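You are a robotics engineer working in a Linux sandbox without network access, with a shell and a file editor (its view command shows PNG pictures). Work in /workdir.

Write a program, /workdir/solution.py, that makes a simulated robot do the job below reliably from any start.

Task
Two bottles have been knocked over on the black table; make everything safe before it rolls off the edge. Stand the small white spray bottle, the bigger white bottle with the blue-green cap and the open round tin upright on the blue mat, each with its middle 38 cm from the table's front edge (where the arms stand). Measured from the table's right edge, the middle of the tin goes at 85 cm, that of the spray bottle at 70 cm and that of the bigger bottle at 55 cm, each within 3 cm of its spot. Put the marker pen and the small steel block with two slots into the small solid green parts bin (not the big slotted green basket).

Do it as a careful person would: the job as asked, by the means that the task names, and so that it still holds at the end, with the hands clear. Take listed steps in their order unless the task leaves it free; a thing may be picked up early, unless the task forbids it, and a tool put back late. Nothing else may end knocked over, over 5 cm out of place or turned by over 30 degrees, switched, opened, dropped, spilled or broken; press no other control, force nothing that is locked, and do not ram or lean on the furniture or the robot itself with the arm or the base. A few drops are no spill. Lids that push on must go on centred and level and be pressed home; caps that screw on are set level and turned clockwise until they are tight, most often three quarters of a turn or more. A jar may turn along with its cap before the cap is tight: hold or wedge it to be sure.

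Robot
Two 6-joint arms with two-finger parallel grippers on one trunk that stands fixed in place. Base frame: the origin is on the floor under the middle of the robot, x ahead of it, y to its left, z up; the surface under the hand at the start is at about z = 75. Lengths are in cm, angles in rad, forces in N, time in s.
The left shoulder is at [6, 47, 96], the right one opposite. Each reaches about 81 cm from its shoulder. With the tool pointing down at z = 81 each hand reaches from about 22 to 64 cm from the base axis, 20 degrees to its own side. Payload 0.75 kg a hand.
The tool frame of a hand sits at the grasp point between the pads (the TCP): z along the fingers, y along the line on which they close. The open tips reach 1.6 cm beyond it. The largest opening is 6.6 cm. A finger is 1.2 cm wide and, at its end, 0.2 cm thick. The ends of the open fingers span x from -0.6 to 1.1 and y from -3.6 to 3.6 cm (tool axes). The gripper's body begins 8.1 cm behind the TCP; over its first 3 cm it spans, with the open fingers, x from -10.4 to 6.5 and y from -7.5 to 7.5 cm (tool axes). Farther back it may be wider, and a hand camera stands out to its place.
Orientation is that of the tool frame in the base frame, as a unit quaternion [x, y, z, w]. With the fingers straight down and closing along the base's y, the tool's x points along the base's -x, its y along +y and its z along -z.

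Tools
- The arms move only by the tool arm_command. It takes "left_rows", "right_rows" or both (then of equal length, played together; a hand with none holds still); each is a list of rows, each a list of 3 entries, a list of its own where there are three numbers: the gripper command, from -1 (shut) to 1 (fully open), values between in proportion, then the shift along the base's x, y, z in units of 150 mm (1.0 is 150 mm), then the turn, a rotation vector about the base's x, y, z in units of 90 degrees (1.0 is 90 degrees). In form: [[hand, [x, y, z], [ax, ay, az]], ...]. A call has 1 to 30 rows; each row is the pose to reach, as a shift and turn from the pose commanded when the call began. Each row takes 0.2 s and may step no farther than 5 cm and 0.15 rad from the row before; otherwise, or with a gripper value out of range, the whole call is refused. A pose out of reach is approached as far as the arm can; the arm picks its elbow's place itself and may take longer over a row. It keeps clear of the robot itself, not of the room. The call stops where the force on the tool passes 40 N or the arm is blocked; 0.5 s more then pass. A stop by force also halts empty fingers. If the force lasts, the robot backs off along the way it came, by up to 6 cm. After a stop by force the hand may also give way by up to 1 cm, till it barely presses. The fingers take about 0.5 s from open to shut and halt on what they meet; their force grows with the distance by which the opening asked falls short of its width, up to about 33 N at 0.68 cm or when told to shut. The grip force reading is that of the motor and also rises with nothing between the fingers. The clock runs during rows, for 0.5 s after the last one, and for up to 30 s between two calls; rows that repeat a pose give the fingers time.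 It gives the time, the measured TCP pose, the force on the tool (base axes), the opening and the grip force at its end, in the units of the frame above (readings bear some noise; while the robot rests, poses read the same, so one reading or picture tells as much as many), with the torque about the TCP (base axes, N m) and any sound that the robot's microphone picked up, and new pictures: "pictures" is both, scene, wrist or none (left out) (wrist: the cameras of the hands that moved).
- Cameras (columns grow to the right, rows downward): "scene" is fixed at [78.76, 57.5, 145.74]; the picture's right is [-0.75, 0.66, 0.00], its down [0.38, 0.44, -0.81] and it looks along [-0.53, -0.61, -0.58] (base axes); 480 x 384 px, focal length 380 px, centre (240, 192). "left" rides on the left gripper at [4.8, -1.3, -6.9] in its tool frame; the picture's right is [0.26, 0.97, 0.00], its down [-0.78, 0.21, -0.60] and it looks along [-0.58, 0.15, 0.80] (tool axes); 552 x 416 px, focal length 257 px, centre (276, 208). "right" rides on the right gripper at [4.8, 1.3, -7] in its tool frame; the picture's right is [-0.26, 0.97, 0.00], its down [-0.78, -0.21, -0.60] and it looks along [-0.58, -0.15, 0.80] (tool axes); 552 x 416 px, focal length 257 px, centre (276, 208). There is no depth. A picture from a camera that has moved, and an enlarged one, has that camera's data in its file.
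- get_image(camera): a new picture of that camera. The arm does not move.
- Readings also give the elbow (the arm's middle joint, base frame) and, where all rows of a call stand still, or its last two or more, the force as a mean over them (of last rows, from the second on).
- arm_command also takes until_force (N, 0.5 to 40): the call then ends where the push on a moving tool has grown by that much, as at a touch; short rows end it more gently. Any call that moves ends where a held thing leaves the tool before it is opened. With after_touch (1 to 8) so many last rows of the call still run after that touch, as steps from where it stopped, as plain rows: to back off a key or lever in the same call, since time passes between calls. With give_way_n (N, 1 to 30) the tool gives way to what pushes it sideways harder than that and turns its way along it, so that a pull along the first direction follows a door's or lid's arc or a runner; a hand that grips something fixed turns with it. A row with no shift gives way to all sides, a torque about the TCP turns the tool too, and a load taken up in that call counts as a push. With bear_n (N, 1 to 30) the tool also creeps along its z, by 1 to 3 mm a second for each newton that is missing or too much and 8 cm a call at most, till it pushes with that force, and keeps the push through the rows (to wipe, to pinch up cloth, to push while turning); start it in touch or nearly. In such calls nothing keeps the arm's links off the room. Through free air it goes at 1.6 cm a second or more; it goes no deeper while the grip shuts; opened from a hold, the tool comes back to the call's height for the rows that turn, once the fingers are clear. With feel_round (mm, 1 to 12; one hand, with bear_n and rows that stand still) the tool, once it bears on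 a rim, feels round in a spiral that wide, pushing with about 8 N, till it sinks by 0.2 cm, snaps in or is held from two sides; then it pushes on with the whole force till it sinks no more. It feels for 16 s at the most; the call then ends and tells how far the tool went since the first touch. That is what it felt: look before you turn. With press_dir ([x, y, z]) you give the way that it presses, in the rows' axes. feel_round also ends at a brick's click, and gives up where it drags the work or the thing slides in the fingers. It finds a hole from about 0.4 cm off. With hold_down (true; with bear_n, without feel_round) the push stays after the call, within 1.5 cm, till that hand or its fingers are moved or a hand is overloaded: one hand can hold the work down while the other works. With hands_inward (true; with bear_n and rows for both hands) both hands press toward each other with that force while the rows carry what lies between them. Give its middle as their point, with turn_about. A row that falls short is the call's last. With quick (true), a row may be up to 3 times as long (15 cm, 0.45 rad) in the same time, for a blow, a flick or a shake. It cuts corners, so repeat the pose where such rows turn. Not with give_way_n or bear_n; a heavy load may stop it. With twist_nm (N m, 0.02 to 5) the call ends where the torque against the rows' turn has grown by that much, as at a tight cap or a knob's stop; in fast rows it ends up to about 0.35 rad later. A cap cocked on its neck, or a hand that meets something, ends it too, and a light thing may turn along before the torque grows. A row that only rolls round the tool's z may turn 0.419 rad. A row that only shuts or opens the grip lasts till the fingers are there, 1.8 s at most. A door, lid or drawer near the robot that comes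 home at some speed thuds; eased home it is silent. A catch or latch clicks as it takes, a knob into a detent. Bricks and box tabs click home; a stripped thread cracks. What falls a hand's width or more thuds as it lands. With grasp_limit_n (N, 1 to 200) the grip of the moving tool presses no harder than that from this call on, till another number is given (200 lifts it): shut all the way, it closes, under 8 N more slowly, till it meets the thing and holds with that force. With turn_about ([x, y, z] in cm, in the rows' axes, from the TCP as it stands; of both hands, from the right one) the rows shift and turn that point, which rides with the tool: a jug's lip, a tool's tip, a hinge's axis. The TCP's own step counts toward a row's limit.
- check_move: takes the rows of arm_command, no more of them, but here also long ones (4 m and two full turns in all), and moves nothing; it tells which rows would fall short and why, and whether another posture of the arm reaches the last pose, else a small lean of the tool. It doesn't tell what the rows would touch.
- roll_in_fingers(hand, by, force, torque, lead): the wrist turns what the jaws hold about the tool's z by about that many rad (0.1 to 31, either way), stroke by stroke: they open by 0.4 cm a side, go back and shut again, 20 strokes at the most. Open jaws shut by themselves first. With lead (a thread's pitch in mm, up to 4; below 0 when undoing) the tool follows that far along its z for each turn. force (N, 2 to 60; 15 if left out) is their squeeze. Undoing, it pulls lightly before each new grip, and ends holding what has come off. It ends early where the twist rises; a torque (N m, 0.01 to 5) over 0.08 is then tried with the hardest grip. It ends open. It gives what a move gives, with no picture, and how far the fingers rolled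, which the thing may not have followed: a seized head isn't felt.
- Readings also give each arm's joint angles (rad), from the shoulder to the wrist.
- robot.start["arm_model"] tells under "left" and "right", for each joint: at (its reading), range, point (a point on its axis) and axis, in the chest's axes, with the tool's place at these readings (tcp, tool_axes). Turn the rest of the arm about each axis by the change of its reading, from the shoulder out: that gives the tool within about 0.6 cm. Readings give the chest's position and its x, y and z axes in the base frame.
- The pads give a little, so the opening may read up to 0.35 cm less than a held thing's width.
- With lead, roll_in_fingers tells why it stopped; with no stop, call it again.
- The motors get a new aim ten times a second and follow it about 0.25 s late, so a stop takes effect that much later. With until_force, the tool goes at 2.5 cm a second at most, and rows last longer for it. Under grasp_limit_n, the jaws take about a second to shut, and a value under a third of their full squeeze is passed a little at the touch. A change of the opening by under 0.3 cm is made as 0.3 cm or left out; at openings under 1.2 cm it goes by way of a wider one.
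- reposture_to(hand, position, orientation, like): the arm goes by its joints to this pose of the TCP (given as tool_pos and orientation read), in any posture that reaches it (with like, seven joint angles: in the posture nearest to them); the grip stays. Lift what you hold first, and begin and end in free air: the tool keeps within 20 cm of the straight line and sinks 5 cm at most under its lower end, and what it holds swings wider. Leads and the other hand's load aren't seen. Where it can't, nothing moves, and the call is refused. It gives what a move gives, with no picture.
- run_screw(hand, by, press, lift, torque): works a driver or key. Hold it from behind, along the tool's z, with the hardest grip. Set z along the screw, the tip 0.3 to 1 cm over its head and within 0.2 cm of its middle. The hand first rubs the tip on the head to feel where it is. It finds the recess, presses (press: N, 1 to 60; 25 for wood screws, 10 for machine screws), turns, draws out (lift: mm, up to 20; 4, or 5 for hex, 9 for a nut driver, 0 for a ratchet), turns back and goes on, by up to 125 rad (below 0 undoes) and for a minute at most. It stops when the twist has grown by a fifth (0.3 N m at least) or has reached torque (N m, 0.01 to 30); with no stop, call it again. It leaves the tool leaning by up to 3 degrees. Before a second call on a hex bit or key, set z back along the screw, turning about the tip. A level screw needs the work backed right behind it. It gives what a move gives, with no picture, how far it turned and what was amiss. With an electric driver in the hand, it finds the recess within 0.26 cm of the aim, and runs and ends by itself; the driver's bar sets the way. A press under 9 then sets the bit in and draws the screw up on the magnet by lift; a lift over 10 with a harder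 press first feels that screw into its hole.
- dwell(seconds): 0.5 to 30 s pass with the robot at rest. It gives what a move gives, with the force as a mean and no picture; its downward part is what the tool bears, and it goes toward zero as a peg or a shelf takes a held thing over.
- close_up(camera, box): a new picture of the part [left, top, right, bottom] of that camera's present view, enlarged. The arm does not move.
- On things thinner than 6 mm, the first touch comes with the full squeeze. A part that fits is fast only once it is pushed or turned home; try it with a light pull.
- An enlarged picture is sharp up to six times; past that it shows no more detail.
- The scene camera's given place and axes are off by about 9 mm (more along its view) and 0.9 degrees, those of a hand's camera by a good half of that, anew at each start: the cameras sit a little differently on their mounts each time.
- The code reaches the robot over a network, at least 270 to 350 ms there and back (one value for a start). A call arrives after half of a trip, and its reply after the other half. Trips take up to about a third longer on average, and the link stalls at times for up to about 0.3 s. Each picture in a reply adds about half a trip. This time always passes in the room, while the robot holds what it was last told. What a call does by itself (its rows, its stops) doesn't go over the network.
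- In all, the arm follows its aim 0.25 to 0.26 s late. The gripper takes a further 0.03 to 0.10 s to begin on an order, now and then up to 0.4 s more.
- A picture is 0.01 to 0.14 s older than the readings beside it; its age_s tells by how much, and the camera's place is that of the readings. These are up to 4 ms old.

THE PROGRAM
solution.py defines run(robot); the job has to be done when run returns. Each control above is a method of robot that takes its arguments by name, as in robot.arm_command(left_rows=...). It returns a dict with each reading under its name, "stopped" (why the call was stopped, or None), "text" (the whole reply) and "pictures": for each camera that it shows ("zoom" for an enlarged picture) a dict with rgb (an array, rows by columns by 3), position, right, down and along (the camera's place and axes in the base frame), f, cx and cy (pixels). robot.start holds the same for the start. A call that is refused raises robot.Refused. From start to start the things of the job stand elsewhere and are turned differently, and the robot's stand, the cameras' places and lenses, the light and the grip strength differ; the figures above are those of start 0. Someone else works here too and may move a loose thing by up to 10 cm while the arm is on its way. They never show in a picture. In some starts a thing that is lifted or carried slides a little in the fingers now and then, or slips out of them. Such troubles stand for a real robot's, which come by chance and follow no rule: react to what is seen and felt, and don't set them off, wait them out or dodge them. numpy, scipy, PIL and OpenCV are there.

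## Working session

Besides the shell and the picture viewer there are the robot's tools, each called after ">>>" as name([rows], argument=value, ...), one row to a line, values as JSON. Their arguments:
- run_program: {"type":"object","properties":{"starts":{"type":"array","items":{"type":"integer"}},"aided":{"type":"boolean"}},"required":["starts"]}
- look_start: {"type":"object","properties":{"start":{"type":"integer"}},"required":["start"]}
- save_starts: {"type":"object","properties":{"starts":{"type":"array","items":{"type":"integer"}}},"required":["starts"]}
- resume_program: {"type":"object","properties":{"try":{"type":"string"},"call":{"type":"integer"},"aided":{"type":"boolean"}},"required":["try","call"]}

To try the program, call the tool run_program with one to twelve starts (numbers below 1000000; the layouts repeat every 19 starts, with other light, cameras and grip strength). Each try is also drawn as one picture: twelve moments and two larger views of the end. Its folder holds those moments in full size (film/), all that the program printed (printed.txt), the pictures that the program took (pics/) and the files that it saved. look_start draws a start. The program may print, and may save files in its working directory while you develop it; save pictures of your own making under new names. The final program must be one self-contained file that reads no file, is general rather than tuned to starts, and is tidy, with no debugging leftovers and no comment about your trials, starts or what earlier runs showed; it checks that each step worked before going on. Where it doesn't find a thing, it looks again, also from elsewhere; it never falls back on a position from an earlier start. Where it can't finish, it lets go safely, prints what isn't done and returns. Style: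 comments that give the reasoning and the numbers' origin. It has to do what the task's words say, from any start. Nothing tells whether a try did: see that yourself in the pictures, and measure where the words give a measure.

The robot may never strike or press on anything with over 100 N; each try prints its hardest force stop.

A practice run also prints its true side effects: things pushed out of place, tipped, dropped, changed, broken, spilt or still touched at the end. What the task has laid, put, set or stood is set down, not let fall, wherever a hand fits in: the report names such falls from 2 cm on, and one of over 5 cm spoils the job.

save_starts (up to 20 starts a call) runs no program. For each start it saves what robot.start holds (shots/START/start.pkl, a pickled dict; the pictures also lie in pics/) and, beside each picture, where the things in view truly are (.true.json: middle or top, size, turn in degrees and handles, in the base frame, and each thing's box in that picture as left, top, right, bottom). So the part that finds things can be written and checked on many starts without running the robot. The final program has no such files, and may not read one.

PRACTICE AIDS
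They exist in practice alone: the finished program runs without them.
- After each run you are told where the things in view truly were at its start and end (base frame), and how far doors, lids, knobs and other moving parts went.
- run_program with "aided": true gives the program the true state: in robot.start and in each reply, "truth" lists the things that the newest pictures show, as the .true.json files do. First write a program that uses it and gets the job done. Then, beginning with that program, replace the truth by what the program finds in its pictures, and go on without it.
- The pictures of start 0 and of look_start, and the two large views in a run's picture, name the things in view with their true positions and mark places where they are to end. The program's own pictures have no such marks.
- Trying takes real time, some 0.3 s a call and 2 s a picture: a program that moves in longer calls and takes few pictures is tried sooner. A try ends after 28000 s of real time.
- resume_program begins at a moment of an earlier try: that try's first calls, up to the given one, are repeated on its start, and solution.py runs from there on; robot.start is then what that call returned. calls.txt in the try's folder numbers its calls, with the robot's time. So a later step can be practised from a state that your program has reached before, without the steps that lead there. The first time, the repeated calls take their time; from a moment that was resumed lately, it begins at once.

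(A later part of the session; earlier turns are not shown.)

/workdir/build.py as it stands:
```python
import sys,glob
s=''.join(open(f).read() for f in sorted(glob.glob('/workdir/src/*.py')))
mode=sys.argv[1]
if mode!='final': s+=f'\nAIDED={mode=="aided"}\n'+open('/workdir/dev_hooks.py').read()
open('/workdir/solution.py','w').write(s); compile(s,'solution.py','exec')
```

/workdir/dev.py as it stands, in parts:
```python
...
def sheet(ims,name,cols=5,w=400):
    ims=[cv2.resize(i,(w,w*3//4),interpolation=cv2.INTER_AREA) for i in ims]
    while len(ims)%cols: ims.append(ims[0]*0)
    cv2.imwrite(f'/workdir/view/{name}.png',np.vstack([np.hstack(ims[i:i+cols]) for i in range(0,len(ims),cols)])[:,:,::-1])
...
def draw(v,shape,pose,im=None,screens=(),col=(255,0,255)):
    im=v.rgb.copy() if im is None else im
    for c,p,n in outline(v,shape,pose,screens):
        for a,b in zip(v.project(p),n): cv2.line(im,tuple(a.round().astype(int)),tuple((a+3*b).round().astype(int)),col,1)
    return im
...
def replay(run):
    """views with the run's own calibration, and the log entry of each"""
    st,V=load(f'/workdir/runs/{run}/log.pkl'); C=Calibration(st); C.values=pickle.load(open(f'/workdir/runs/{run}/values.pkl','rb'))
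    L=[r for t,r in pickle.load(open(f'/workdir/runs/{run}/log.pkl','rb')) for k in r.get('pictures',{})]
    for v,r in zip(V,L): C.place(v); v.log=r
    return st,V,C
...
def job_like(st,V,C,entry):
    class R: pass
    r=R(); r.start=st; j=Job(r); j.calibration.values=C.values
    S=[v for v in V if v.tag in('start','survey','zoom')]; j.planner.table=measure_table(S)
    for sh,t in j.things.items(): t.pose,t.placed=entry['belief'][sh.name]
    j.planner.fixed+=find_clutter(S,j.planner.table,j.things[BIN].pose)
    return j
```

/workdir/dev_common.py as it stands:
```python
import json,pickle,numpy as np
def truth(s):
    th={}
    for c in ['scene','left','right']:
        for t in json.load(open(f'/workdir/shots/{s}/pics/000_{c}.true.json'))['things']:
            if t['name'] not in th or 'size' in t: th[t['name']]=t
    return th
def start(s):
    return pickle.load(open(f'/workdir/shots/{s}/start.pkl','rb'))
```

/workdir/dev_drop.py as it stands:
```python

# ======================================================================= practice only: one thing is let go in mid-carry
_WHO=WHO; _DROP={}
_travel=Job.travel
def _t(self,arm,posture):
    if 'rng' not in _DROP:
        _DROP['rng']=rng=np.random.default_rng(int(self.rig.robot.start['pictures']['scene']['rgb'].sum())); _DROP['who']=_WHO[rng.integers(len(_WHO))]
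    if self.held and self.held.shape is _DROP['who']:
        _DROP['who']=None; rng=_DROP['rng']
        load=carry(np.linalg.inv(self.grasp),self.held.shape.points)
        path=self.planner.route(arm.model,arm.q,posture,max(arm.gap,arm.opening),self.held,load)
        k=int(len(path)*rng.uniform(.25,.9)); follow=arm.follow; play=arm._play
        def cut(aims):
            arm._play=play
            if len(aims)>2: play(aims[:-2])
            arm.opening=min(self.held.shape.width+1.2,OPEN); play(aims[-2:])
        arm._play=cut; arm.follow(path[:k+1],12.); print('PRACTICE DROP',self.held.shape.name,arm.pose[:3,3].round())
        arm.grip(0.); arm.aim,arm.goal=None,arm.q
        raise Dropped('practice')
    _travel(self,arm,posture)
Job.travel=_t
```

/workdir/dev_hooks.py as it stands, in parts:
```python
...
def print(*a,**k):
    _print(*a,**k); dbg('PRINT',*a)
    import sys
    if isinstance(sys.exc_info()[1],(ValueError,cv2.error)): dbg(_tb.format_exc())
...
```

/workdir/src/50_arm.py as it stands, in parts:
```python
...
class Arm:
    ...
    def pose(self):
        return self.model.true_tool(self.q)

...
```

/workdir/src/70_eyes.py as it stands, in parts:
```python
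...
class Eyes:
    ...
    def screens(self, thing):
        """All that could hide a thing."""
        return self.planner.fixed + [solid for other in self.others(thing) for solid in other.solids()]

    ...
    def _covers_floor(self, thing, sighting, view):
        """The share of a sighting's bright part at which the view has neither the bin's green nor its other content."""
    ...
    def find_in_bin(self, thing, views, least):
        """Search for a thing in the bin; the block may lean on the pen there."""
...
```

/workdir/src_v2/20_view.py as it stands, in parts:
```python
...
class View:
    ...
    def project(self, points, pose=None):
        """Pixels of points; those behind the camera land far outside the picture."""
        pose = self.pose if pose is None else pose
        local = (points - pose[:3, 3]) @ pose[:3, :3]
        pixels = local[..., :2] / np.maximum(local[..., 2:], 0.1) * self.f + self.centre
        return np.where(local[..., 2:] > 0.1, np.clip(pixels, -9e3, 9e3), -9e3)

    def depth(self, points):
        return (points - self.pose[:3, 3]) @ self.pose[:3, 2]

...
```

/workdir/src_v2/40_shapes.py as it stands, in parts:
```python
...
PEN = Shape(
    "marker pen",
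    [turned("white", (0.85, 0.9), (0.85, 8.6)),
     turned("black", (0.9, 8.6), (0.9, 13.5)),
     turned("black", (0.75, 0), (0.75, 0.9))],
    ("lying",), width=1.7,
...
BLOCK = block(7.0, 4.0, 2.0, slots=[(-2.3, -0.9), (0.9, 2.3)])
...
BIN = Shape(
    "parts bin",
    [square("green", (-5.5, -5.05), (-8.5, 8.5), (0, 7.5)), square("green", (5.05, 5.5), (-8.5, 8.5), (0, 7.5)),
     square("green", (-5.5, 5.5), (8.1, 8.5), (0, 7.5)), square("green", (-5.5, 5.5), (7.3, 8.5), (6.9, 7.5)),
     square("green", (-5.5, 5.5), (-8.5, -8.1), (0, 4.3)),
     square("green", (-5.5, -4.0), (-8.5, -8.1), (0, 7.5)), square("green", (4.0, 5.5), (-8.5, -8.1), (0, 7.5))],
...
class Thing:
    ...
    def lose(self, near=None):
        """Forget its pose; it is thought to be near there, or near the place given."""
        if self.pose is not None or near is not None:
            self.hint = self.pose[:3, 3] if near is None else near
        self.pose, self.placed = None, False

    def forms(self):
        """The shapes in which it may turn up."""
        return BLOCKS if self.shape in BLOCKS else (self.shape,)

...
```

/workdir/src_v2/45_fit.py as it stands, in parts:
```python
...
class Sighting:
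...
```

```bash
cd /workdir && grep -n "MOVE\|PRINT\|NOTE" runs/026_start312/dbg.txt | cut -c1-170 | head -40; grep -B8 -A3 "PRACTICE DROP" runs/026_start312/dbg.txt | cut -c1-150; sed -n 60,100p dev.py
```

```text
45:  88.2 NOTE bigger bottle 16.2 [38.77 -7.81 83.1 ] upright placed False [55.88 -0.68]
46:  88.2 NOTE spray bottle 13.8 [36.69 10.71 81.9 ] upright placed False [55.82 14.32]
47:  88.2 NOTE tin 6.6 [30.18 42.04 78.3 ] upright placed False [55.76 29.32]
48:  88.2 NOTE parts bin 7.5 [ 29.71 -40.34  78.75] upright placed False None
54:  88.2 NOTE steel block 2.0 [31.52 -6.63 76.  ] upright placed False None
55:  88.2 NOTE marker pen 13.5 [37.59 17.94 75.85] lying placed False None
63:  88.2 MOVE spray bottle [36.69 10.71 81.9 ] upright left cost 0.4 t60 open 6.6 stop None
106: 153.9 NOTE spray bottle 13.8 [56.   13.82 81.9 ] upright placed True [55.82 14.32]
113: 153.9 MOVE bigger bottle [38.77 -7.81 83.1 ] upright left cost 0.4 t60 open 6.6 stop None
155: 204.8 NOTE bigger bottle 16.2 [56.06 -0.82 83.1 ] upright placed True [55.88 -0.68]
162: 204.8 MOVE tin [30.18 42.04 78.3 ] upright left cost 0.7 t0 open 2.5 stop None
182: 228.1 PRINT PRACTICE DROP tin [46. 33. 96.]
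184: 229.7 PRINT Trouble: practice.
201: 241.6 NOTE tin 6.6 [66.96 27.82 78.3 ] upright placed False [55.76 29.32]
202: 241.6 MOVE tin [66.96 27.82 78.3 ] upright left cost 1.2 t20 open 2.5 stop None
218: 259.6 PRINT Trouble: the left hand is 2.2 cm off its way.
234: 273.5 NOTE tin 6.6 [68.25 27.1  78.3 ] upright placed False [55.76 29.32]
235: 273.5 MOVE tin [68.25 27.1  78.3 ] upright left cost 1.9 t30 open 2.5 stop None
249: 287.1 PRINT Trouble: the left hand is 2.4 cm off its way.
265: 300.2 NOTE tin 6.6 [70.02 27.19 78.3 ] upright placed False [55.76 29.32]
266: 300.2 MOVE tin [70.02 27.19 78.3 ] upright left cost 3.0 t30 open 2.5 stop None
278: 311.8 PRINT Trouble: the left hand is 2.2 cm off its way.
294: 327.5 NOTE tin 6.6 [71.66 26.59 78.3 ] upright placed False [55.76 29.32]
295: 327.5 MOVE tin [71.66 26.59 78.3 ] upright left cost 4.1 t40 open 2.5 stop None
309: 349.7 PRINT Trouble: the left hand is 1.8 cm off its way.
325: 364.4 NOTE tin 6.6 [73.48 26.75 78.3 ] upright placed False [55.76 29.32]
326: 364.4 MOVE tin [73.48 26.75 78.3 ] upright left cost 4.8 t40 open 2.5 stop None
341: 382.8 PRINT Trouble: the left hand is 1.8 cm off its way.
358: 396.9 NOTE tin 6.6 [75.05 25.89 78.3 ] upright placed False [55.76 29.32]
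359: 396.9 MOVE marker pen [37.59 17.94 75.85] lying left cost 1.5 t90 open 3.9 stop [26.    4.1  75.85]
401: 444.3 NOTE marker pen 13.5 [26.08  4.   75.85] lying placed False None
409: 444.3 MOVE marker pen [26.08  4.   75.85] lying right cost 1.1 t90 open 3.9 stop None
450: 493.3 NOTE marker pen 13.5 [ 29.62 -39.92  76.28] lying placed True None
457: 493.3 MOVE steel block [31.52 -6.63 76.  ] upright right cost 0.9 t0 open 6.2 stop None
526: 543.9 NOTE steel block 4.0 [ 30.25 -36.91  76.87] upright placed True None
533: 551.9 PRINT Not done: the tin is not in its place.
 219.9       l 3 at [26.73 40.91 81.14] miss [ 0.03 -0.11  0.14] gap 2.52 F [2.4, -1.2, 7.6] cmd [-0.06  0.03 -0.2 ] way ++++-+ L [-2  1  1  2  1  0]
 219.9   PIC 42 approach ['left']
 219.9     fit  tin left 0.79/77 [-0.04 -0.02  0.  ] 0 deg
 222.1       l 2 at [26.72 40.91 81.08] miss [ 0.02 -0.11  0.08] gap 0.2 F [1.8, 0.5, 11.6] cmd [-0.06  0.03 -0.15] way ++++-+ L [-2  1  1  2  1  0]
 223.6       l 3 at [26.57 40.82 84.53] miss [-0.15 -0.09 -0.06] gap 0.2 F [-2.0, -0.6, -11.5] cmd [ 0.64 -0.16  0.81] way +--+++ L [-2 -9  8  2 -3  0
 226.8       l 11 at [42.4  34.62 96.27] miss [-4.19  2.    0.37] gap 0.2 F [-11.5, 5.9, -5.0] cmd [ 0.42 -0.02  0.44] way ++--+- L [-2  1  8 -8 -3  9
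 228.1 TEXT arm_command ['heard: thud']
 228.1       l 2 at [46.42 32.81 95.62] miss [-0.18  0.18 -0.27] gap 1.52 F [-13.6, 5.6, -3.5] cmd [ 0.37 -0.11  0.6 ] way ++--+- L [-2  1  8 -8 -3  9
 228.1 PRINT PRACTICE DROP tin [46. 33. 96.]
 229.7       l 2 at [46.52 32.77 95.73] miss [-0.08  0.15 -0.16] gap 0.0 F [-10.3, 3.3, -1.5] cmd [ 0.27 -0.08  0.49] way ++--+- L [-2  1  8 -8 -3  9]
 229.7 PRINT Trouble: practice.
 230.8 ANCHOR
    for v,r in zip(V,L): C.place(v); v.log=r
    return st,V,C
SH={s.name:s for s in NAMES}
def believed(v,name): return v.log['belief'][name][0]
def screens_of(v,name): return [solid_around(PLATE)]+[s.moved(p) for n,(p,_) in v.log['belief'].items() if n!=name and p is not None for s in SH[n].solids]
def from_pics(run,like,names,gaps=None):
    """views of a run without a log, placed with the calibration of the run `like` (same start)"""
    st,V,C=replay(like); q={h:np.array(st[h+'_joint angles'])[JOINTS] for h in HANDS}; out=[]
    mount={v.camera:np.linalg.inv(C.arms[v.camera].tool(q[v.camera]))@v.read for v in V[:3] if v.camera in HANDS}
    q=dict(V[-1].joints)
    for n in names:
        p=json.load(open(f'/workdir/runs/{run}/pics/{n}.json')); p['rgb']=cv2.imread(f'/workdir/runs/{run}/pics/{n}.png')[:,:,::-1].copy(); cam=n.split('_')[1]
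        v=View(p,'scene' if cam=='zoom' else cam,{},{h:OPEN for h in HANDS})
        if cam in HANDS: q[cam]=C.arms[cam].solve(v.read@np.linalg.inv(mount[cam]))
        v.joints=dict(q); C.place(v); out.append(v)
    return st,V,C,out
def job_like(st,V,C,entry):
    class R: pass
    r=R(); r.start=st; j=Job(r); j.calibration.values=C.values
    S=[v for v in V if v.tag in('start','survey','zoom')]; j.planner.table=measure_table(S)
    for sh,t in j.things.items(): t.pose,t.placed=entry['belief'][sh.name]
    j.planner.fixed+=find_clutter(S,j.planner.table,j.things[BIN].pose)
    return j
```

```bash
cd /workdir && sed -n 200,300p runs/026_start312/dbg.txt | cut -c1-190
```

```text
 241.6     search tin 4 0.66/204[67.  27.8 78.3] 0.33/114[61.5 18.3 78.6] 0.23/118[61.5 19.6 78.6]
 241.6 NOTE tin 6.6 [66.96 27.82 78.3 ] upright placed False [55.76 29.32]
 241.6 MOVE tin [66.96 27.82 78.3 ] upright left cost 1.2 t20 open 2.5 stop None
 249.8       l 28 at [62.03 27.4  89.13] miss [-0.27 -0.12 -0.33] gap 6.6 F [-22.1, 6.6, -1.3] cmd [ 0.5  -0.08  0.97] way -+-+-- L [4 1 8 2 1 9]
 251.3       l 2 at [62.12 27.32 89.12] miss [-0.19 -0.2  -0.34] gap 2.52 F [-14.1, 3.5, 0.9] cmd [ 0.42 -0.    0.98] way -+-+-- L [4 1 8 2 1 9]
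 252.4       l 1 at [62.16 27.43 89.12] miss [-0.15 -0.09 -0.34] gap 2.52 F [-21.8, 5.8, -3.3] cmd [0.49 0.01 1.18] way -+-+-- L [ 2 -1  6  1  2  7]
 253.4       l 1 at [62.3  27.51 89.37] miss [-0.01 -0.01 -0.09] gap 2.52 F [-20.3, 5.1, -2.3] cmd [ 0.44 -0.01  1.14] way -+-+-- L [ 1 -3  3 -1  2  4]
 253.4   PIC 48 approach ['left']
 253.4     fit  tin left 0.62/89 [ 0.01 -0.04 -0.  ] 0 deg
 253.4     fit  spray bottle left 0.68/41 [-0.03 -0.19  0.  ] 0 deg
 253.4     fit  bigger bottle left 0.45/7 [0.01 0.   0.  ] 0 deg
 255.6       l 3 at [62.98 26.7  86.76] miss [-0.06 -0.05  0.12] gap 2.52 F [-22.2, 7.8, 1.3] cmd [ 0.46 -0.17  0.95] way ++-+-+ L [-2 -3  3 -1  2  0]
 255.6   PIC 49 approach ['left']
 255.6     fit  tin left 0.60/82 [ 0.01 -0.03 -0.  ] 0 deg
 257.6       l 3 at [63.74 26.04 83.82] miss [-0.04  0.04 -0.  ] gap 2.52 F [-23.0, 8.2, 1.7] cmd [ 0.48 -0.28  1.09] way ++-+-+ L [-2 -3  3 -1  2  0]
 257.6   PIC 50 approach ['left']
 257.6     fit  tin left 0.59/76 [ 0.02 -0.   -0.  ] 0 deg
 259.6       l 3 at [65.23 25.24 83.13] miss [ 0.7  -0.03  2.13] gap 2.5 F [-21.9, 8.1, 12.9] cmd [-0.22 -0.23 -1.03] way ++-+-+ L [-2 -3  3 -1  2  0]
 259.6 PRINT Trouble: the left hand is 2.2 cm off its way.
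 260.8 ANCHOR
 263.8       l 11 at [62.46 27.53 90.91] miss [-0.31  0.02 -0.57] gap 2.52 F [21.2, -6.3, 2.2] cmd [0.33 0.1  2.22] way --+++- L [0 0 0 0 0 0]
 263.8   PIC 51 watch ['zoom']
 263.8     fit  bigger bottle scene 0.80/42 [-0.12  0.27 -0.  ] 0 deg
 263.8     fit  marker pen scene 0.71/61 [-0.1  -0.01  0.  ] 1 deg
 263.8     fit  steel block scene 0.82/39 [-0.06 -0.02  0.  ] 0 deg
 263.8     fit  parts bin scene 0.81/186 [-0.16 -0.05 -0.  ] 1 deg
 267.1       l 8 at [57.28 33.36 99.78] miss [-0.32  0.03 -0.25] gap 2.52 F [-9.7, 2.3, -4.7] cmd [0.15 0.24 1.43] way --+-+- L [0 0 0 0 0 0]
 268.6       l 2 at [57.22 33.37 99.83] miss [-0.37  0.04 -0.2 ] gap 6.6 F [-15.2, 3.3, -7.3] cmd [0.2  0.23 1.39] way --+-+- L [0 0 0 0 0 0]
 268.6   PIC 52 locate ['left']
 268.6   PIC 53 locate ['zoom']
 273.5       l 15 at [ 57.16  26.26 100.36] miss [-0.07 -0.02 -0.14] gap 6.6 F [-22.2, 9.2, -8.5] cmd [ 0.16 -0.13  0.97] way ++--++ L [0 0 0 0 0 0]
 273.5   PIC 54 locate ['left']
 273.5   PIC 55 locate ['zoom']
 273.5     search tin 4 0.64/376[68.3 27.1 78.3] 0.00/0[59.  44.5 78.3] 0.00/0[58.5 46.5 78.6]
 273.5 NOTE tin 6.6 [68.25 27.1  78.3 ] upright placed False [55.76 29.32]
 273.5 MOVE tin [68.25 27.1  78.3 ] upright left cost 1.9 t30 open 2.5 stop None
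 277.3       l 5 at [62.3  27.69 88.84] miss [-0.31 -0.19  0.05] gap 6.6 F [2.4, -0.2, 5.3] cmd [ 0.37 -0.01  0.35] way +++--+ L [0 0 0 0 0 0]
 278.8       l 2 at [62.34 27.83 88.48] miss [-0.26 -0.05 -0.32] gap 2.46 F [-9.1, 5.6, 1.3] cmd [ 0.32 -0.16  0.72] way +++--+ L [0 0 0 0 0 0]
 279.8       l 1 at [62.43 27.8  88.64] miss [-0.18 -0.08 -0.15] gap 2.46 F [-19.2, 10.8, -1.0] cmd [ 0.57 -0.18  1.04] way ++---+ L [-2  1  0  1  2 -4]
 279.8   PIC 56 approach ['left']
 279.8     fit  tin left 0.53/81 [ 0.02 -0.05 -0.  ] 0 deg
 281.9       l 3 at [63.68 28.64 86.04] miss [-0.25  0.06 -0.16] gap 2.46 F [-20.9, 10.1, 1.4] cmd [ 0.76 -0.08  1.06] way -+---- L [0 1 0 1 2 0]
 283.0       l 1 at [63.92 28.52 86.15] miss [-0.   -0.05 -0.05] gap 2.46 F [-21.8, 10.3, 0.6] cmd [0.66 0.   1.05] way -+---- L [-1  4 -9  2  5 -3]
 283.0   PIC 57 approach ['left']
 283.0     fit  tin left 0.55/72 [-0.02  0.02 -0.  ] 0 deg
 285.0       l 3 at [65.28 29.42 83.63] miss [0.07 0.08 0.03] gap 2.46 F [-22.5, 9.4, 3.1] cmd [ 0.61 -0.12  0.98] way -+---- L [-1  4 -9  2  5 -3]
 285.0   PIC 58 approach ['left']
 285.0     fit  tin left 0.54/67 [ 0.01  0.01 -0.  ] 0 deg
 287.1       l 3 at [67.21 29.54 83.26] miss [ 0.69 -0.56  2.26] gap 2.44 F [-21.9, 5.4, 14.5] cmd [ 0.02  0.52 -1.23] way -+---- L [-1  4 -9  2  5 -3]
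 287.1 PRINT Trouble: the left hand is 2.4 cm off its way.
 288.3 ANCHOR
 291.4       l 11 at [62.7  27.4  90.66] miss [-0.29 -0.   -0.26] gap 2.46 F [11.3, -5.7, 0.1] cmd [ 0.22 -0.18  1.88] way +-++++ L [0 0 0 0 0 0]
 291.4   PIC 59 watch ['zoom']
 291.4     fit  bigger bottle scene 0.72/16 [-0.14  0.43 -0.  ] 0 deg
 291.4     fit  marker pen scene 0.74/61 [-0.11 -0.01  0.  ] 0 deg
 291.4     fit  steel block scene 0.75/21 [-0.07 -0.06  0.  ] 0 deg
 291.4     fit  parts bin scene 0.80/186 [-0.16 -0.04 -0.  ] 1 deg
 295.0       l 10 at [ 58.38  25.66 100.57] miss [-0.11  0.01  0.07] gap 2.46 F [-8.0, 2.7, -6.4] cmd [0.15 0.1  1.92] way ---++- L [0 0 0 0 0 0]
 296.6       l 2 at [ 58.42  25.72 100.61] miss [-0.06  0.07  0.1 ] gap 6.58 F [-4.1, 0.5, -3.8] cmd [0.1  0.03 1.89] way ---++- L [0 0 0 0 0 0]
 296.6   PIC 60 locate ['left']
 296.6   PIC 61 locate ['zoom']
 300.2       l 8 at [52.14 29.62 96.59] miss [ 0.12 -0.02  0.1 ] gap 6.58 F [16.4, -7.4, -0.2] cmd [-0.06  0.19  1.78] way --+--- L [0 0 0 0 0 0]
 300.2   PIC 62 locate ['left']
 300.2   PIC 63 locate ['zoom']
 300.2     search tin 4 0.61/370[70.  27.2 78.3] 0.00/0[75.  44.  78.6] 0.00/0[75.5 46.5 78.6]
 300.2 NOTE tin 6.6 [70.02 27.19 78.3 ] upright placed False [55.76 29.32]
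 300.2 MOVE tin [70.02 27.19 78.3 ] upright left cost 3.0 t30 open 2.5 stop None
 304.2       l 6 at [64.54 25.03 88.86] miss [-0.23  0.06  0.07] gap 6.58 F [-21.4, 8.9, -0.4] cmd [ 0.49 -0.32  0.9 ] way ++--+- L [0 0 0 0 0 0]
 305.7       l 2 at [64.58 24.96 88.86] miss [-0.18 -0.02  0.06] gap 2.46 F [-19.0, 8.2, 0.6] cmd [ 0.45 -0.24  0.91] way ++--+- L [0 0 0 0 0 0]
 305.7   PIC 64 approach ['left']
 305.7     fit  tin left 0.57/90 [ 0.06 -0.01 -0.  ] 0 deg
 307.7       l 3 at [66.26 24.68 86.16] miss [-0.01  0.1  -0.04] gap 2.46 F [-22.0, 7.5, 1.1] cmd [ 0.59 -0.09  1.14] way -+---- L [0 0 0 0 0 0]
 307.7   PIC 65 approach ['left']
 307.7     fit  tin left 0.57/84 [-0.   -0.03 -0.  ] 0 deg
 309.8       l 3 at [67.79 24.34 83.67] miss [0.07 0.19 0.07] gap 2.46 F [-25.2, 9.5, 1.3] cmd [ 0.53 -0.17  1.07] way -+---- L [0 0 0 0 0 0]
 309.8   PIC 66 approach ['left']
 309.8     fit  tin left 0.59/78 [ 0.   -0.01 -0.  ] 0 deg
 311.8       l 3 at [69.69 23.65 83.15] miss [ 0.52 -0.11  2.15] gap 2.46 F [-24.8, 9.0, 11.7] cmd [-0.08  0.12 -1.1 ] way -+-++- L [0 0 0 0 0 0]
 311.8 PRINT Trouble: the left hand is 2.2 cm off its way.
 312.9 ANCHOR
 316.1       l 11 at [64.82 24.99 90.31] miss [-0.29  0.11 -0.48] gap 2.46 F [10.9, -4.6, -0.9] cmd [ 0.24 -0.24  2.25] way +-+-++ L [0 0 0 0 0 0]
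 316.1   PIC 67 watch ['zoom']
 316.1     fit  bigger bottle scene 0.81/33 [-0.11  0.27 -0.  ] 0 deg
 316.1     fit  marker pen scene 0.72/62 [-0.08  0.01  0.  ] 1 deg
 316.1     fit  steel block scene 0.82/39 [-0.06 -0.02  0.  ] 0 deg
 316.1     fit  parts bin scene 0.80/186 [-0.16 -0.03 -0.  ] 1 deg
 319.7       l 10 at [59.13 30.53 99.99] miss [-0.15  0.05  0.13] gap 2.46 F [-14.6, 5.0, -8.4] cmd [0.23 0.04 1.8 ] way ---++- L [0 0 0 0 0 0]
 321.2       l 2 at [ 59.12  30.55 100.01] miss [-0.17  0.07  0.16] gap 6.56 F [-12.4, 3.5, -6.7] cmd [0.24 0.02 1.78] way ---++- L [0 0 0 0 0 0]
 321.2   PIC 68 locate ['left']
 321.2   PIC 69 locate ['zoom']
 327.5       l 22 at [58.89 26.04 99.6 ] miss [-0.04 -0.01 -0.3 ] gap 6.56 F [15.4, -6.4, 5.2] cmd [-0.06 -0.08  1.7 ] way +-+--+ L [0 0 0 0 0 0]
 327.5   PIC 70 locate ['left']
 327.5   PIC 71 locate ['zoom']
 327.5     search tin 4 0.62/393[71.7 26.6 78.3] 0.00/0[79.  47.  78.6] 0.00/0[77.  44.  78.6]
 327.5 NOTE tin 6.6 [71.66 26.59 78.3 ] upright placed False [55.76 29.32]
 327.5 MOVE tin [71.66 26.59 78.3 ] upright left cost 4.1 t40 open 2.5 stop None
 339.7       l 40 at [65.27 28.29 88.15] miss [ 0.11 -0.18  0.25] gap 6.56 F [-16.6, 10.0, 2.1] cmd [ 0.32 -0.24  0.77] way ++---- L [0 0 0 0 0 0]
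 341.2       l 2 at [65.27 28.21 88.11] miss [ 0.1  -0.26  0.22] gap 2.56 F [-16.5, 8.3, 3.1] cmd [ 0.32 -0.16  0.81] way ++---- L [0 0 0 0 0 0]
 342.4       l 1 at [65.18 28.3  87.94] miss [ 0.02 -0.18  0.05] gap 2.56 F [5.0, -2.4, 4.9] cmd [0.07 0.04 0.41] way +++--- L [-2  0  0 -2  0  4]
 342.4   PIC 72 approach ['left']
 342.4     fit  tin left 0.63/84 [-0.06 -0.05 -0.  ] 0 deg
```

```bash
cd /workdir && ls runs | wc -l; for f in $(grep -l "left the tool\|fingers are" runs/*/printed.txt); do d=$(dirname $f); echo "== $d: $(tail -1 $f | cut -c1-80)"; if [ -f $d/dbg.txt ]; then grep -B60 -A2 "STOPPED.*left the tool" $d/dbg.txt | grep "MOVE\|STOPPED" -A1 | grep "MOVE\| at " | grep -v "gap 6.[56]" | cut -c1-110; else grep -c "left the tool" $f; fi; done; grep -l "not where it was" runs/*/printed.txt | wc -l;  grep -h "not where it was" runs/*/printed.txt | sort | uniq -c
```

```text
100
== runs/010_start32: the left arm stopped: stopped in row 3 (left hand): the held thing left the tool
 224.1 MOVED marker pen [30.94 -0.22 75.83] [31.7  -0.4  75.85] 0
 224.1 MOVE marker pen [31.7  -0.4  75.85] lying right cost 0.8 t90 open 3.9 stop None
 251.9 MOVED marker pen [31.7  -0.4  75.85] [31.   -6.6  75.85] 144
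 251.9 MOVE marker pen [31.   -6.6  75.85] lying right cost 1.3 t90 open 3.9 stop None
 281.2 MOVED marker pen [ 29.9  -20.56  76.3 ] [ 30.1  -20.3   75.85] 144
 281.2 MOVE steel block [30.3 13.5 76. ] upright left cost 1.1 t0 open 6.2 stop [31.  0. 76.]
== runs/017_start47: All five things are in their places.
== runs/017_start51: All five things are in their places.
 181.1 MOVE spray bottle [41.13 30.81 81.9 ] upright left cost 0.4 t60 open 6.6 stop None
== runs/018_start53: All five things are in their places.
 312.7 MOVE steel block [ 30.24 -20.77  76.  ] upright right cost 0.6 t0 open 6.2 stop None
 316.8       r 9 at [ 30.38 -21.04  86.1 ] miss [ 0.14 -0.26  0.25] gap 2.57 F [-9.0, -10.5, 0.2] cmd [0.28 0.
== runs/019_start104: All five things are in their places.
 150.3 MOVE spray bottle [26.19  1.97 77.22] lying left cost 1.0 t60 open 6.6 stop None
== runs/020_start107: All five things are in their places.
 156.6 MOVE bigger bottle [ 43.8  -18.01  83.1 ] upright right cost 0.6 t60 open 6.6 stop None
 409.9 MOVE steel block [31.06 -0.06 76.  ] upright right cost 0.9 t0 open 6.2 stop None
 416.3       l 21 at [ 26.26  62.   107.85] miss [ 0.26 -0.   -0.15] gap 6.17 F [1.0, 0.2, -7.1] cmd [-0.46 -0
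== runs/021_start202: All five things are in their places.
1
== runs/021_start206: All five things are in their places.
2
== runs/021_start211: All five things are in their places.
1
== runs/025_start303: All five things are in their places.
 349.9 MOVE steel block [ 34.27 -17.23  77.  ] upright right cost 0.6 t0 open 4.2 stop None
== runs/026_start310: Not done: the bigger bottle is not in its place.
30
      8 The marker pen is not where it was.
      2 The parts bin is not where it was.
      1 The spray bottle is not where it was.
      8 The steel block is not where it was.
     13 The tin is not where it was.
```

```bash
cd /workdir && python build.py dev && sed 's/_WHO=WHO/_WHO=(TIN,PEN,BLOCK)/' dev_drop.py >> solution.py && diff <(tail -18 solution.py) <(tail -18 runs/026_start310/solution.py) && echo same-hook
```

```text
same-hook
```

>>> run_program(starts=[310,315,308])

```text
start 310: the program ran to its end; ended at 371 s after 219 calls; force stops 0; side effects: none; picture: runs/027_start310/film.png
truly, at the start (base frame, cm): white spray bottle middle [37.0, 5.4, 80.4], turned -90.0 degrees; blue mat top [59.0, 5.0, 75.0], turned -90.0 degrees; refill bottle middle [46.6, -23.9, 77.9], turned 45.0 degrees; cream tin middle [32.7, 14.8, 78.3], turned 151.0 degrees; gauge block middle [35.6, -9.4, 76.0], turned 133.0 degrees; green spare bin middle [27.2, -44.9, 78.7], turned 137.0 degrees; marker pen middle [36.4, 1.4, 75.9], turned -12.0 degrees; spray button middle [37.0, 5.4, 87.8], slid to -0.0 (shut 0.0, open 0.5); spray head middle [37.0, 5.4, 81.3], turned -90.0 degrees; counter key middle [47.9, -34.0, 80.8], slid to -0.0 (shut 0.0, open 0.6); reset knob middle [47.7, -36.9, 78.0], turned to -0.0 degrees (shut 0.0, open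 360.0); parts scale tare button middle [46.4, -57.3, 76.9], slid to -0.0 (shut 0.0, open 0.2); tally counter middle [47.5, -34.0, 77.3], turned -90.0 degrees; parts scale middle [55.0, -51.8, 75.9], turned -90.0 degrees; refill cap middle [51.9, -29.2, 77.9], turned 45.0 degrees
truly, at the end (base frame, cm): white spray bottle middle [56.1, 8.5, 80.4], turned -44.0 degrees; blue mat top [59.0, 5.0, 75.0], turned -90.0 degrees; refill bottle middle [56.4, -6.4, 82.9], turned 27.0 degrees; cream tin middle [56.1, 23.5, 78.3], turned 163.0 degrees; gauge block middle [27.0, -43.0, 77.7], turned 136.0 degrees; green spare bin middle [27.1, -44.8, 78.7], turned 137.0 degrees; marker pen middle [27.3, -44.6, 76.3], turned -134.0 degrees; parts scale tare button middle [46.4, -57.3, 76.9], slid to -0.0 (shut 0.0, open 0.2); parts scale middle [55.0, -51.8, 75.9], turned -90.0 degrees; counter key middle [47.9, -34.0, 80.8], slid to -0.0 (shut 0.0, open 0.6)
truly, parts that move: spray button slides from 0 (shut) to 5 (open) mm: -0 at the start, -0 to -0 on the way, -0 at the end; counter key slides from 0 (shut) to 6 (open) mm: -0 at the start, -0 to -0 on the way, -0 at the end; reset knob turns from 0 (shut) to 360 (open) degrees: -0 at the start, -0 to -0 on the way, -0 at the end; parts scale tare button slides from 0 (shut) to 2 (open) mm: -0 at the start, -0 to -0 on the way, -0 at the end
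PRACTICE DROP tin [45. 19. 84.]
Trouble: practice.
All five things are in their places.

start 315: the program ran to its end; ended at 388 s after 229 calls; force stops 0; side effects: none; picture: runs/027_start315/film.png
truly, at the start (base frame, cm): white spray bottle middle [37.0, 5.4, 80.4], turned -90.0 degrees; blue mat top [59.0, 5.0, 75.0], turned -90.0 degrees; refill bottle middle [39.0, -13.2, 82.9], turned -90.0 degrees; cream tin middle [30.3, 32.1, 78.3], turned 45.0 degrees; gauge block middle [26.8, -9.2, 76.0], turned -14.0 degrees; green spare bin middle [31.4, -31.9, 78.7], turned -139.0 degrees; marker pen middle [37.3, 15.7, 75.9], turned -111.0 degrees; refill cap middle [39.0, -13.2, 90.4], turned -90.0 degrees; spray button middle [37.0, 5.4, 87.8], slid to -0.0 (shut 0.0, open 0.5); spray head middle [37.0, 5.4, 81.3], turned -90.0 degrees; counter key middle [47.9, -34.0, 80.8], slid to -0.0 (shut 0.0, open 0.6)
truly, at the end (base frame, cm): white spray bottle middle [56.5, 8.5, 80.4], turned -60.0 degrees; blue mat top [59.0, 5.0, 75.0], turned -90.0 degrees; refill bottle middle [56.2, -6.2, 82.9], turned -150.0 degrees; cream tin middle [56.3, 23.5, 78.3], turned 49.0 degrees; gauge block middle [56.0, -17.7, 76.0], turned -27.0 degrees; green spare bin middle [31.0, -32.4, 78.7], turned -136.0 degrees; marker pen middle [30.4, -32.4, 76.2], turned -48.0 degrees; parts scale tare button middle [46.4, -57.3, 76.9], slid to -0.0 (shut 0.0, open 0.2); parts scale middle [55.0, -51.8, 75.9], turned -90.0 degrees; counter key middle [47.9, -34.0, 80.8], slid to -0.0 (shut 0.0, open 0.6); reset knob middle [47.7, -36.9, 78.0], turned to -0.0 degrees (shut 0.0, open 360.0)
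truly, parts that move: spray button slides from 0 (shut) to 5 (open) mm: -0 at the start, -0 to -0 on the way, -0 at the end; counter key slides from 0 (shut) to 6 (open) mm: -0 at the start, -0 to -0 on the way, -0 at the end; parts scale tare button slides from 0 (shut) to 2 (open) mm: -0 at the start, -0 to -0 on the way, -0 at the end; reset knob turns from 0 (shut) to 360 (open) degrees: -0 at the start, -0 to -0 on the way, -0 at the end
PRACTICE DROP steel block [ 32. -27.  89.]
Trouble: practice.
All five things are in their places.

start 308: the program ran to its end; ended at 390 s after 241 calls; force stops 0; side effects: none; picture: runs/027_start308/film.png
truly, at the start (base frame, cm): white spray bottle middle [37.0, 5.4, 80.4], turned -90.0 degrees; blue mat top [59.0, 5.0, 75.0], turned -90.0 degrees; refill bottle middle [39.0, -13.2, 82.9], turned -90.0 degrees; cream tin middle [31.5, 30.3, 78.3], turned 58.0 degrees; gauge block middle [37.3, -3.3, 76.0], turned -91.0 degrees; green spare bin middle [31.8, -36.2, 78.7], turned 107.0 degrees; marker pen middle [39.1, 12.5, 75.9], turned -177.0 degrees; refill cap middle [39.0, -13.2, 90.4], turned -90.0 degrees; spray button middle [37.0, 5.4, 87.8], slid to -0.0 (shut 0.0, open 0.5); spray head middle [37.0, 5.4, 81.3], turned -90.0 degrees; counter key middle [47.9, -34.0, 80.8], slid to -0.0 (shut 0.0, open 0.6)
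truly, at the end (base frame, cm): white spray bottle middle [57.0, 8.4, 80.4], turned -62.0 degrees; blue mat top [59.0, 5.0, 75.0], turned -90.0 degrees; refill bottle middle [56.2, -6.9, 82.9], turned -150.0 degrees; cream tin middle [56.1, 23.5, 78.3], turned 68.0 degrees; gauge block middle [31.9, -37.3, 77.5], turned 58.0 degrees; green spare bin middle [32.1, -36.2, 78.7], turned 106.0 degrees; marker pen middle [32.0, -39.9, 76.3], turned 13.0 degrees; parts scale tare button middle [46.4, -57.3, 76.9], slid to -0.0 (shut 0.0, open 0.2); parts scale middle [55.0, -51.8, 75.9], turned -90.0 degrees; counter key middle [47.9, -34.0, 80.8], slid to -0.0 (shut 0.0, open 0.6)
truly, parts that move: spray button slides from 0 (shut) to 5 (open) mm: -0 at the start, -0 to -0 on the way, -0 at the end; counter key slides from 0 (shut) to 6 (open) mm: -0 at the start, -0 to -0 on the way, -0 at the end; parts scale tare button slides from 0 (shut) to 2 (open) mm: -0 at the start, -0 to -0 on the way, -0 at the end; reset knob turns from 0 (shut) to 360 (open) degrees: -0 at the start, -0 to -0 on the way, -0 at the end
The marker pen is not where it was.
PRACTICE DROP steel block [ 35. -34.  87.]
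Trouble: practice.
All five things are in their places.
```

```bash
cd /workdir && grep -A70 "PRACTICE DROP" runs/027_start315/dbg.txt | cut -c1-190 | grep -v "  [lr] [0-9]* at"; cat t28.py
```

```text
 357.1 PRINT PRACTICE DROP steel block [ 32. -27.  89.]
 358.8 PRINT Trouble: practice.
 359.8 ANCHOR
 363.7   PIC 72 watch ['zoom']
 363.7     fit  parts bin scene 0.77/163 [-0.42 -0.28 -0.  ] 3 deg
 363.7     fit  spray bottle scene 0.67/44 [-0.06 -0.07 -0.  ] 0 deg
 363.7     fit  bigger bottle scene 0.62/59 [-0.13 -0.33 -0.  ] 0 deg
 363.7     fit  tin scene 0.71/75 [-0.14  0.16 -0.  ] 0 deg
 366.9   PIC 73 locate ['right']
 366.9   PIC 74 locate ['zoom']
 370.6   PIC 75 locate ['right']
 370.6   PIC 76 locate ['zoom']
 370.6     search steel block 4 0.31/116[ 28.3 -26.3  76.2] 0.29/121[ 29.4 -27.3  76.1] 0.27/108[ 32.4 -30.7  76. ]
 370.6     search steel block 4 0.53/170[ 29.9 -30.4  76.7] 0.34/174[ 28.4 -31.5  76.3] 0.23/147[ 32.4 -30.6  76.4]
 370.6     search steel block 4 0.35/96[ 29.7 -27.5  76.4] 0.32/85[ 32.4 -30.6  76. ] 0.31/114[ 28.8 -26.9  76.6]
 370.6     search steel block 4 0.39/150[ 28.1 -32.4  77.2] 0.29/143[ 32.3 -30.8  77.3]
 370.6     search steel block 4 0.84/53[ 29.2 -30.3  74.7] 0.69/59[ 28.5 -29.4  74.6] 0.18/105[ 34.1 -31.8  76.4]
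 370.6     search steel block 4 0.64/122[ 29.8 -30.4  75.9] 0.55/143[ 31.2 -30.6  78.5] 0.76/60[ 29.3 -30.2  75.1]
 370.6     search steel block 4 0.59/80[ 17.3 -37.6  76. ] 0.52/102[ 19.5 -33.8  76. ] 0.57/80[ 17.3 -34.1  76. ]
 370.6     search steel block 4 0.59/48[ 17.3 -37.5  76. ] 0.56/48[ 17.3 -34.1  76. ] 0.46/68[ 19.6 -33.5  76. ]
 370.6     search steel block 4 0.80/76[ 19.6 -38.1  77. ] 0.76/74[ 19.6 -36.   77. ] 0.76/74[ 19.7 -34.3  77. ]
 370.6     search steel block 4 0.71/46[ 21.5 -32.6  78.5] 0.66/50[ 21.4 -43.4  78.5] 0.66/50[ 21.4 -42.   78.5]
 379.0   PIC 77 locate ['right']
 379.0   PIC 78 locate ['zoom']
 379.0     search steel block 6 0.60/233[ 29.9 -30.4  76.6] 0.58/194[ 28.8 -29.5  76.1] 0.54/217[ 28.6 -30.3  75.2]
 379.0     search steel block 6 0.59/245[ 29.9 -30.4  76.7] 0.60/213[ 28.9 -29.5  76.3] 0.64/158[ 29.3 -30.4  75.4]
 379.0     search steel block 6 0.69/183[ 29.4 -30.2  75.8] 0.65/200[ 30.1 -30.6  76.6] 0.34/132[ 32.5 -30.8  76. ]
 379.0     search steel block 6 0.68/202[ 29.9 -30.4  76.7] 0.58/207[ 28.7 -29.1  76.8] 0.35/233[ 28.5 -32.3  76.3]
 379.0     search steel block 6 0.84/98[ 29.7 -30.7  75. ]
 379.0     search steel block 6 0.72/199[ 29.8 -30.5  76. ] 0.63/208[ 30.1 -30.4  77. ] 0.77/108[ 29.2 -30.2  75. ]
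 379.0 NOTE steel block 2.0 [ 29.68 -30.54  75.99] lying placed True None
 387.8   PIC 79 watch ['zoom']
 387.8     fit  parts bin scene 0.75/179 [-0.37 -0.28 -0.  ] 2 deg
 387.8     fit  spray bottle scene 0.68/44 [-0.06 -0.06 -0.  ] 0 deg
 387.8     fit  bigger bottle scene 0.62/59 [-0.11 -0.32 -0.  ] 0 deg
 387.8     fit  tin scene 0.70/74 [-0.12  0.14 -0.  ] 0 deg
 387.8 PRINT All five things are in their places.
 387.8 END cpu 41.610405743
# in-bin sightings: positives and negatives, with the floor test
from dev import *
import multiprocessing as mp
def one(run):
    st,V,C=replay(run); out=[]; j=None; pen=None
    for i,v in enumerate(V):
        if v.camera=='scene' or v.tag!='inspect' or v.log.get('current') not in(PEN.name,BLOCK.name): continue
        j=j or job_like(st,V,C,v.log)
        for sh,t in j.things.items(): t.shape=sh; t.pose,t.placed=v.log['belief'][sh.name]
        cur=SH[v.log['current']]
        if not j.eyes.in_bin(j.things[cur].pose[:3,3]): continue
        for sh,pos in [(cur,True)]+([(BLOCK,False)] if cur is PEN and not j.things[BLOCK].placed else []):
            t=j.things[sh]; t.lose(); scr=j.eyes.screens(t); area=j.eyes.in_bin(map_places(COARSE)); t0=time.process_time()
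            F=[f for s in t.forms() for lift in((.4,) if sh is PEN else(.4,1.6)) for f in search(s,[v],area,scr,lift) if f.seen>=25 and f.score>=.5 and j.eyes.in_bin(carry(f.pose,f.shape.points)).mean()>.7]
            cov=[j.eyes._covers_floor(t,f,v) for f in F]; dt=time.process_time()-t0
            j.eyes.find_in_bin(t,[v],.5)
            k=int(np.argmax([f.support for f in F])) if F else None
            out.append(f'{run} {i} {sh.name[:3]} {pos} found {t.placed} form {t.forms().index(t.shape)} '+('none' if k is None else 'best %.2f/%d cover %.2f; max cover %.2f'%(F[k].score,F[k].seen,cov[k],max(cov)))+' %.1fs'%dt)
    return out
if __name__=='__main__':
    runs=sorted(os.path.basename(os.path.dirname(f)) for f in glob.glob('runs/01[789]*/log.pkl')+glob.glob('runs/02[02]*/log.pkl')); O=[]
    with mp.Pool(2) as p:
        for o in p.imap(one,runs): O+=o
    for l in sorted(O,key=lambda l:l.split()[2:4]): print(l)
```

```bash
cd /workdir && cat > t35.py <<'E'
from dev import *
run='027_start315'; st,V,C=replay(run); W=V[73:79]; j=job_like(st,V,C,W[-1].log)
for sh,t in j.things.items(): print(sh.name,None if t.pose is None else t.pose[:3,3],t.placed)
t=j.things[BLOCK]; t.lose(); j.eyes.find_in_bin(t,W,.58); print(t.forms().index(t.shape),t.pose)
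s=Sighting(t.shape,t.pose,0,0); print([j.eyes._covers_floor(t,s,v) for v in W])
ims=[]
for v in W:
    im=draw(v,t.shape,t.pose,screens=j.eyes.screens(t)); im=draw(v,PEN,j.things[PEN].pose,im,col=(255,255,0))
    c=v.project(j.things[BIN].pose[:3,3]).astype(int); h=int(13*v.f/v.depth(j.things[BIN].pose[:3,3]))
    im=np.pad(im,((400,400),(400,400),(0,0)))[400+c[1]-h*3//4:400+c[1]+h*3//4,400+c[0]-h:400+c[0]+h]; ims.append(im)
sheet(ims,'t35',3,500)
E
python t35.py
```

```text
parts bin [ 31.17 -32.15  78.75] False
spray bottle [56.62  8.32 81.9 ] True
bigger bottle [56.44 -6.15 83.1 ] True
tin [56.59 22.99 78.3 ] True
marker pen [ 31.05 -31.94  76.33] True
steel block None False
1 [[ -0.53  -0.72  -0.44  29.68]
 [  0.79  -0.23  -0.57 -30.54]
 [  0.31  -0.65   0.69  75.99]
 [  0.     0.     0.     1.  ]]
[np.float64(0.3142857142857143), np.float64(0.4), np.float64(0.0), np.float64(0.4), np.float64(0.42857142857142855), np.float64(0.4)]
```

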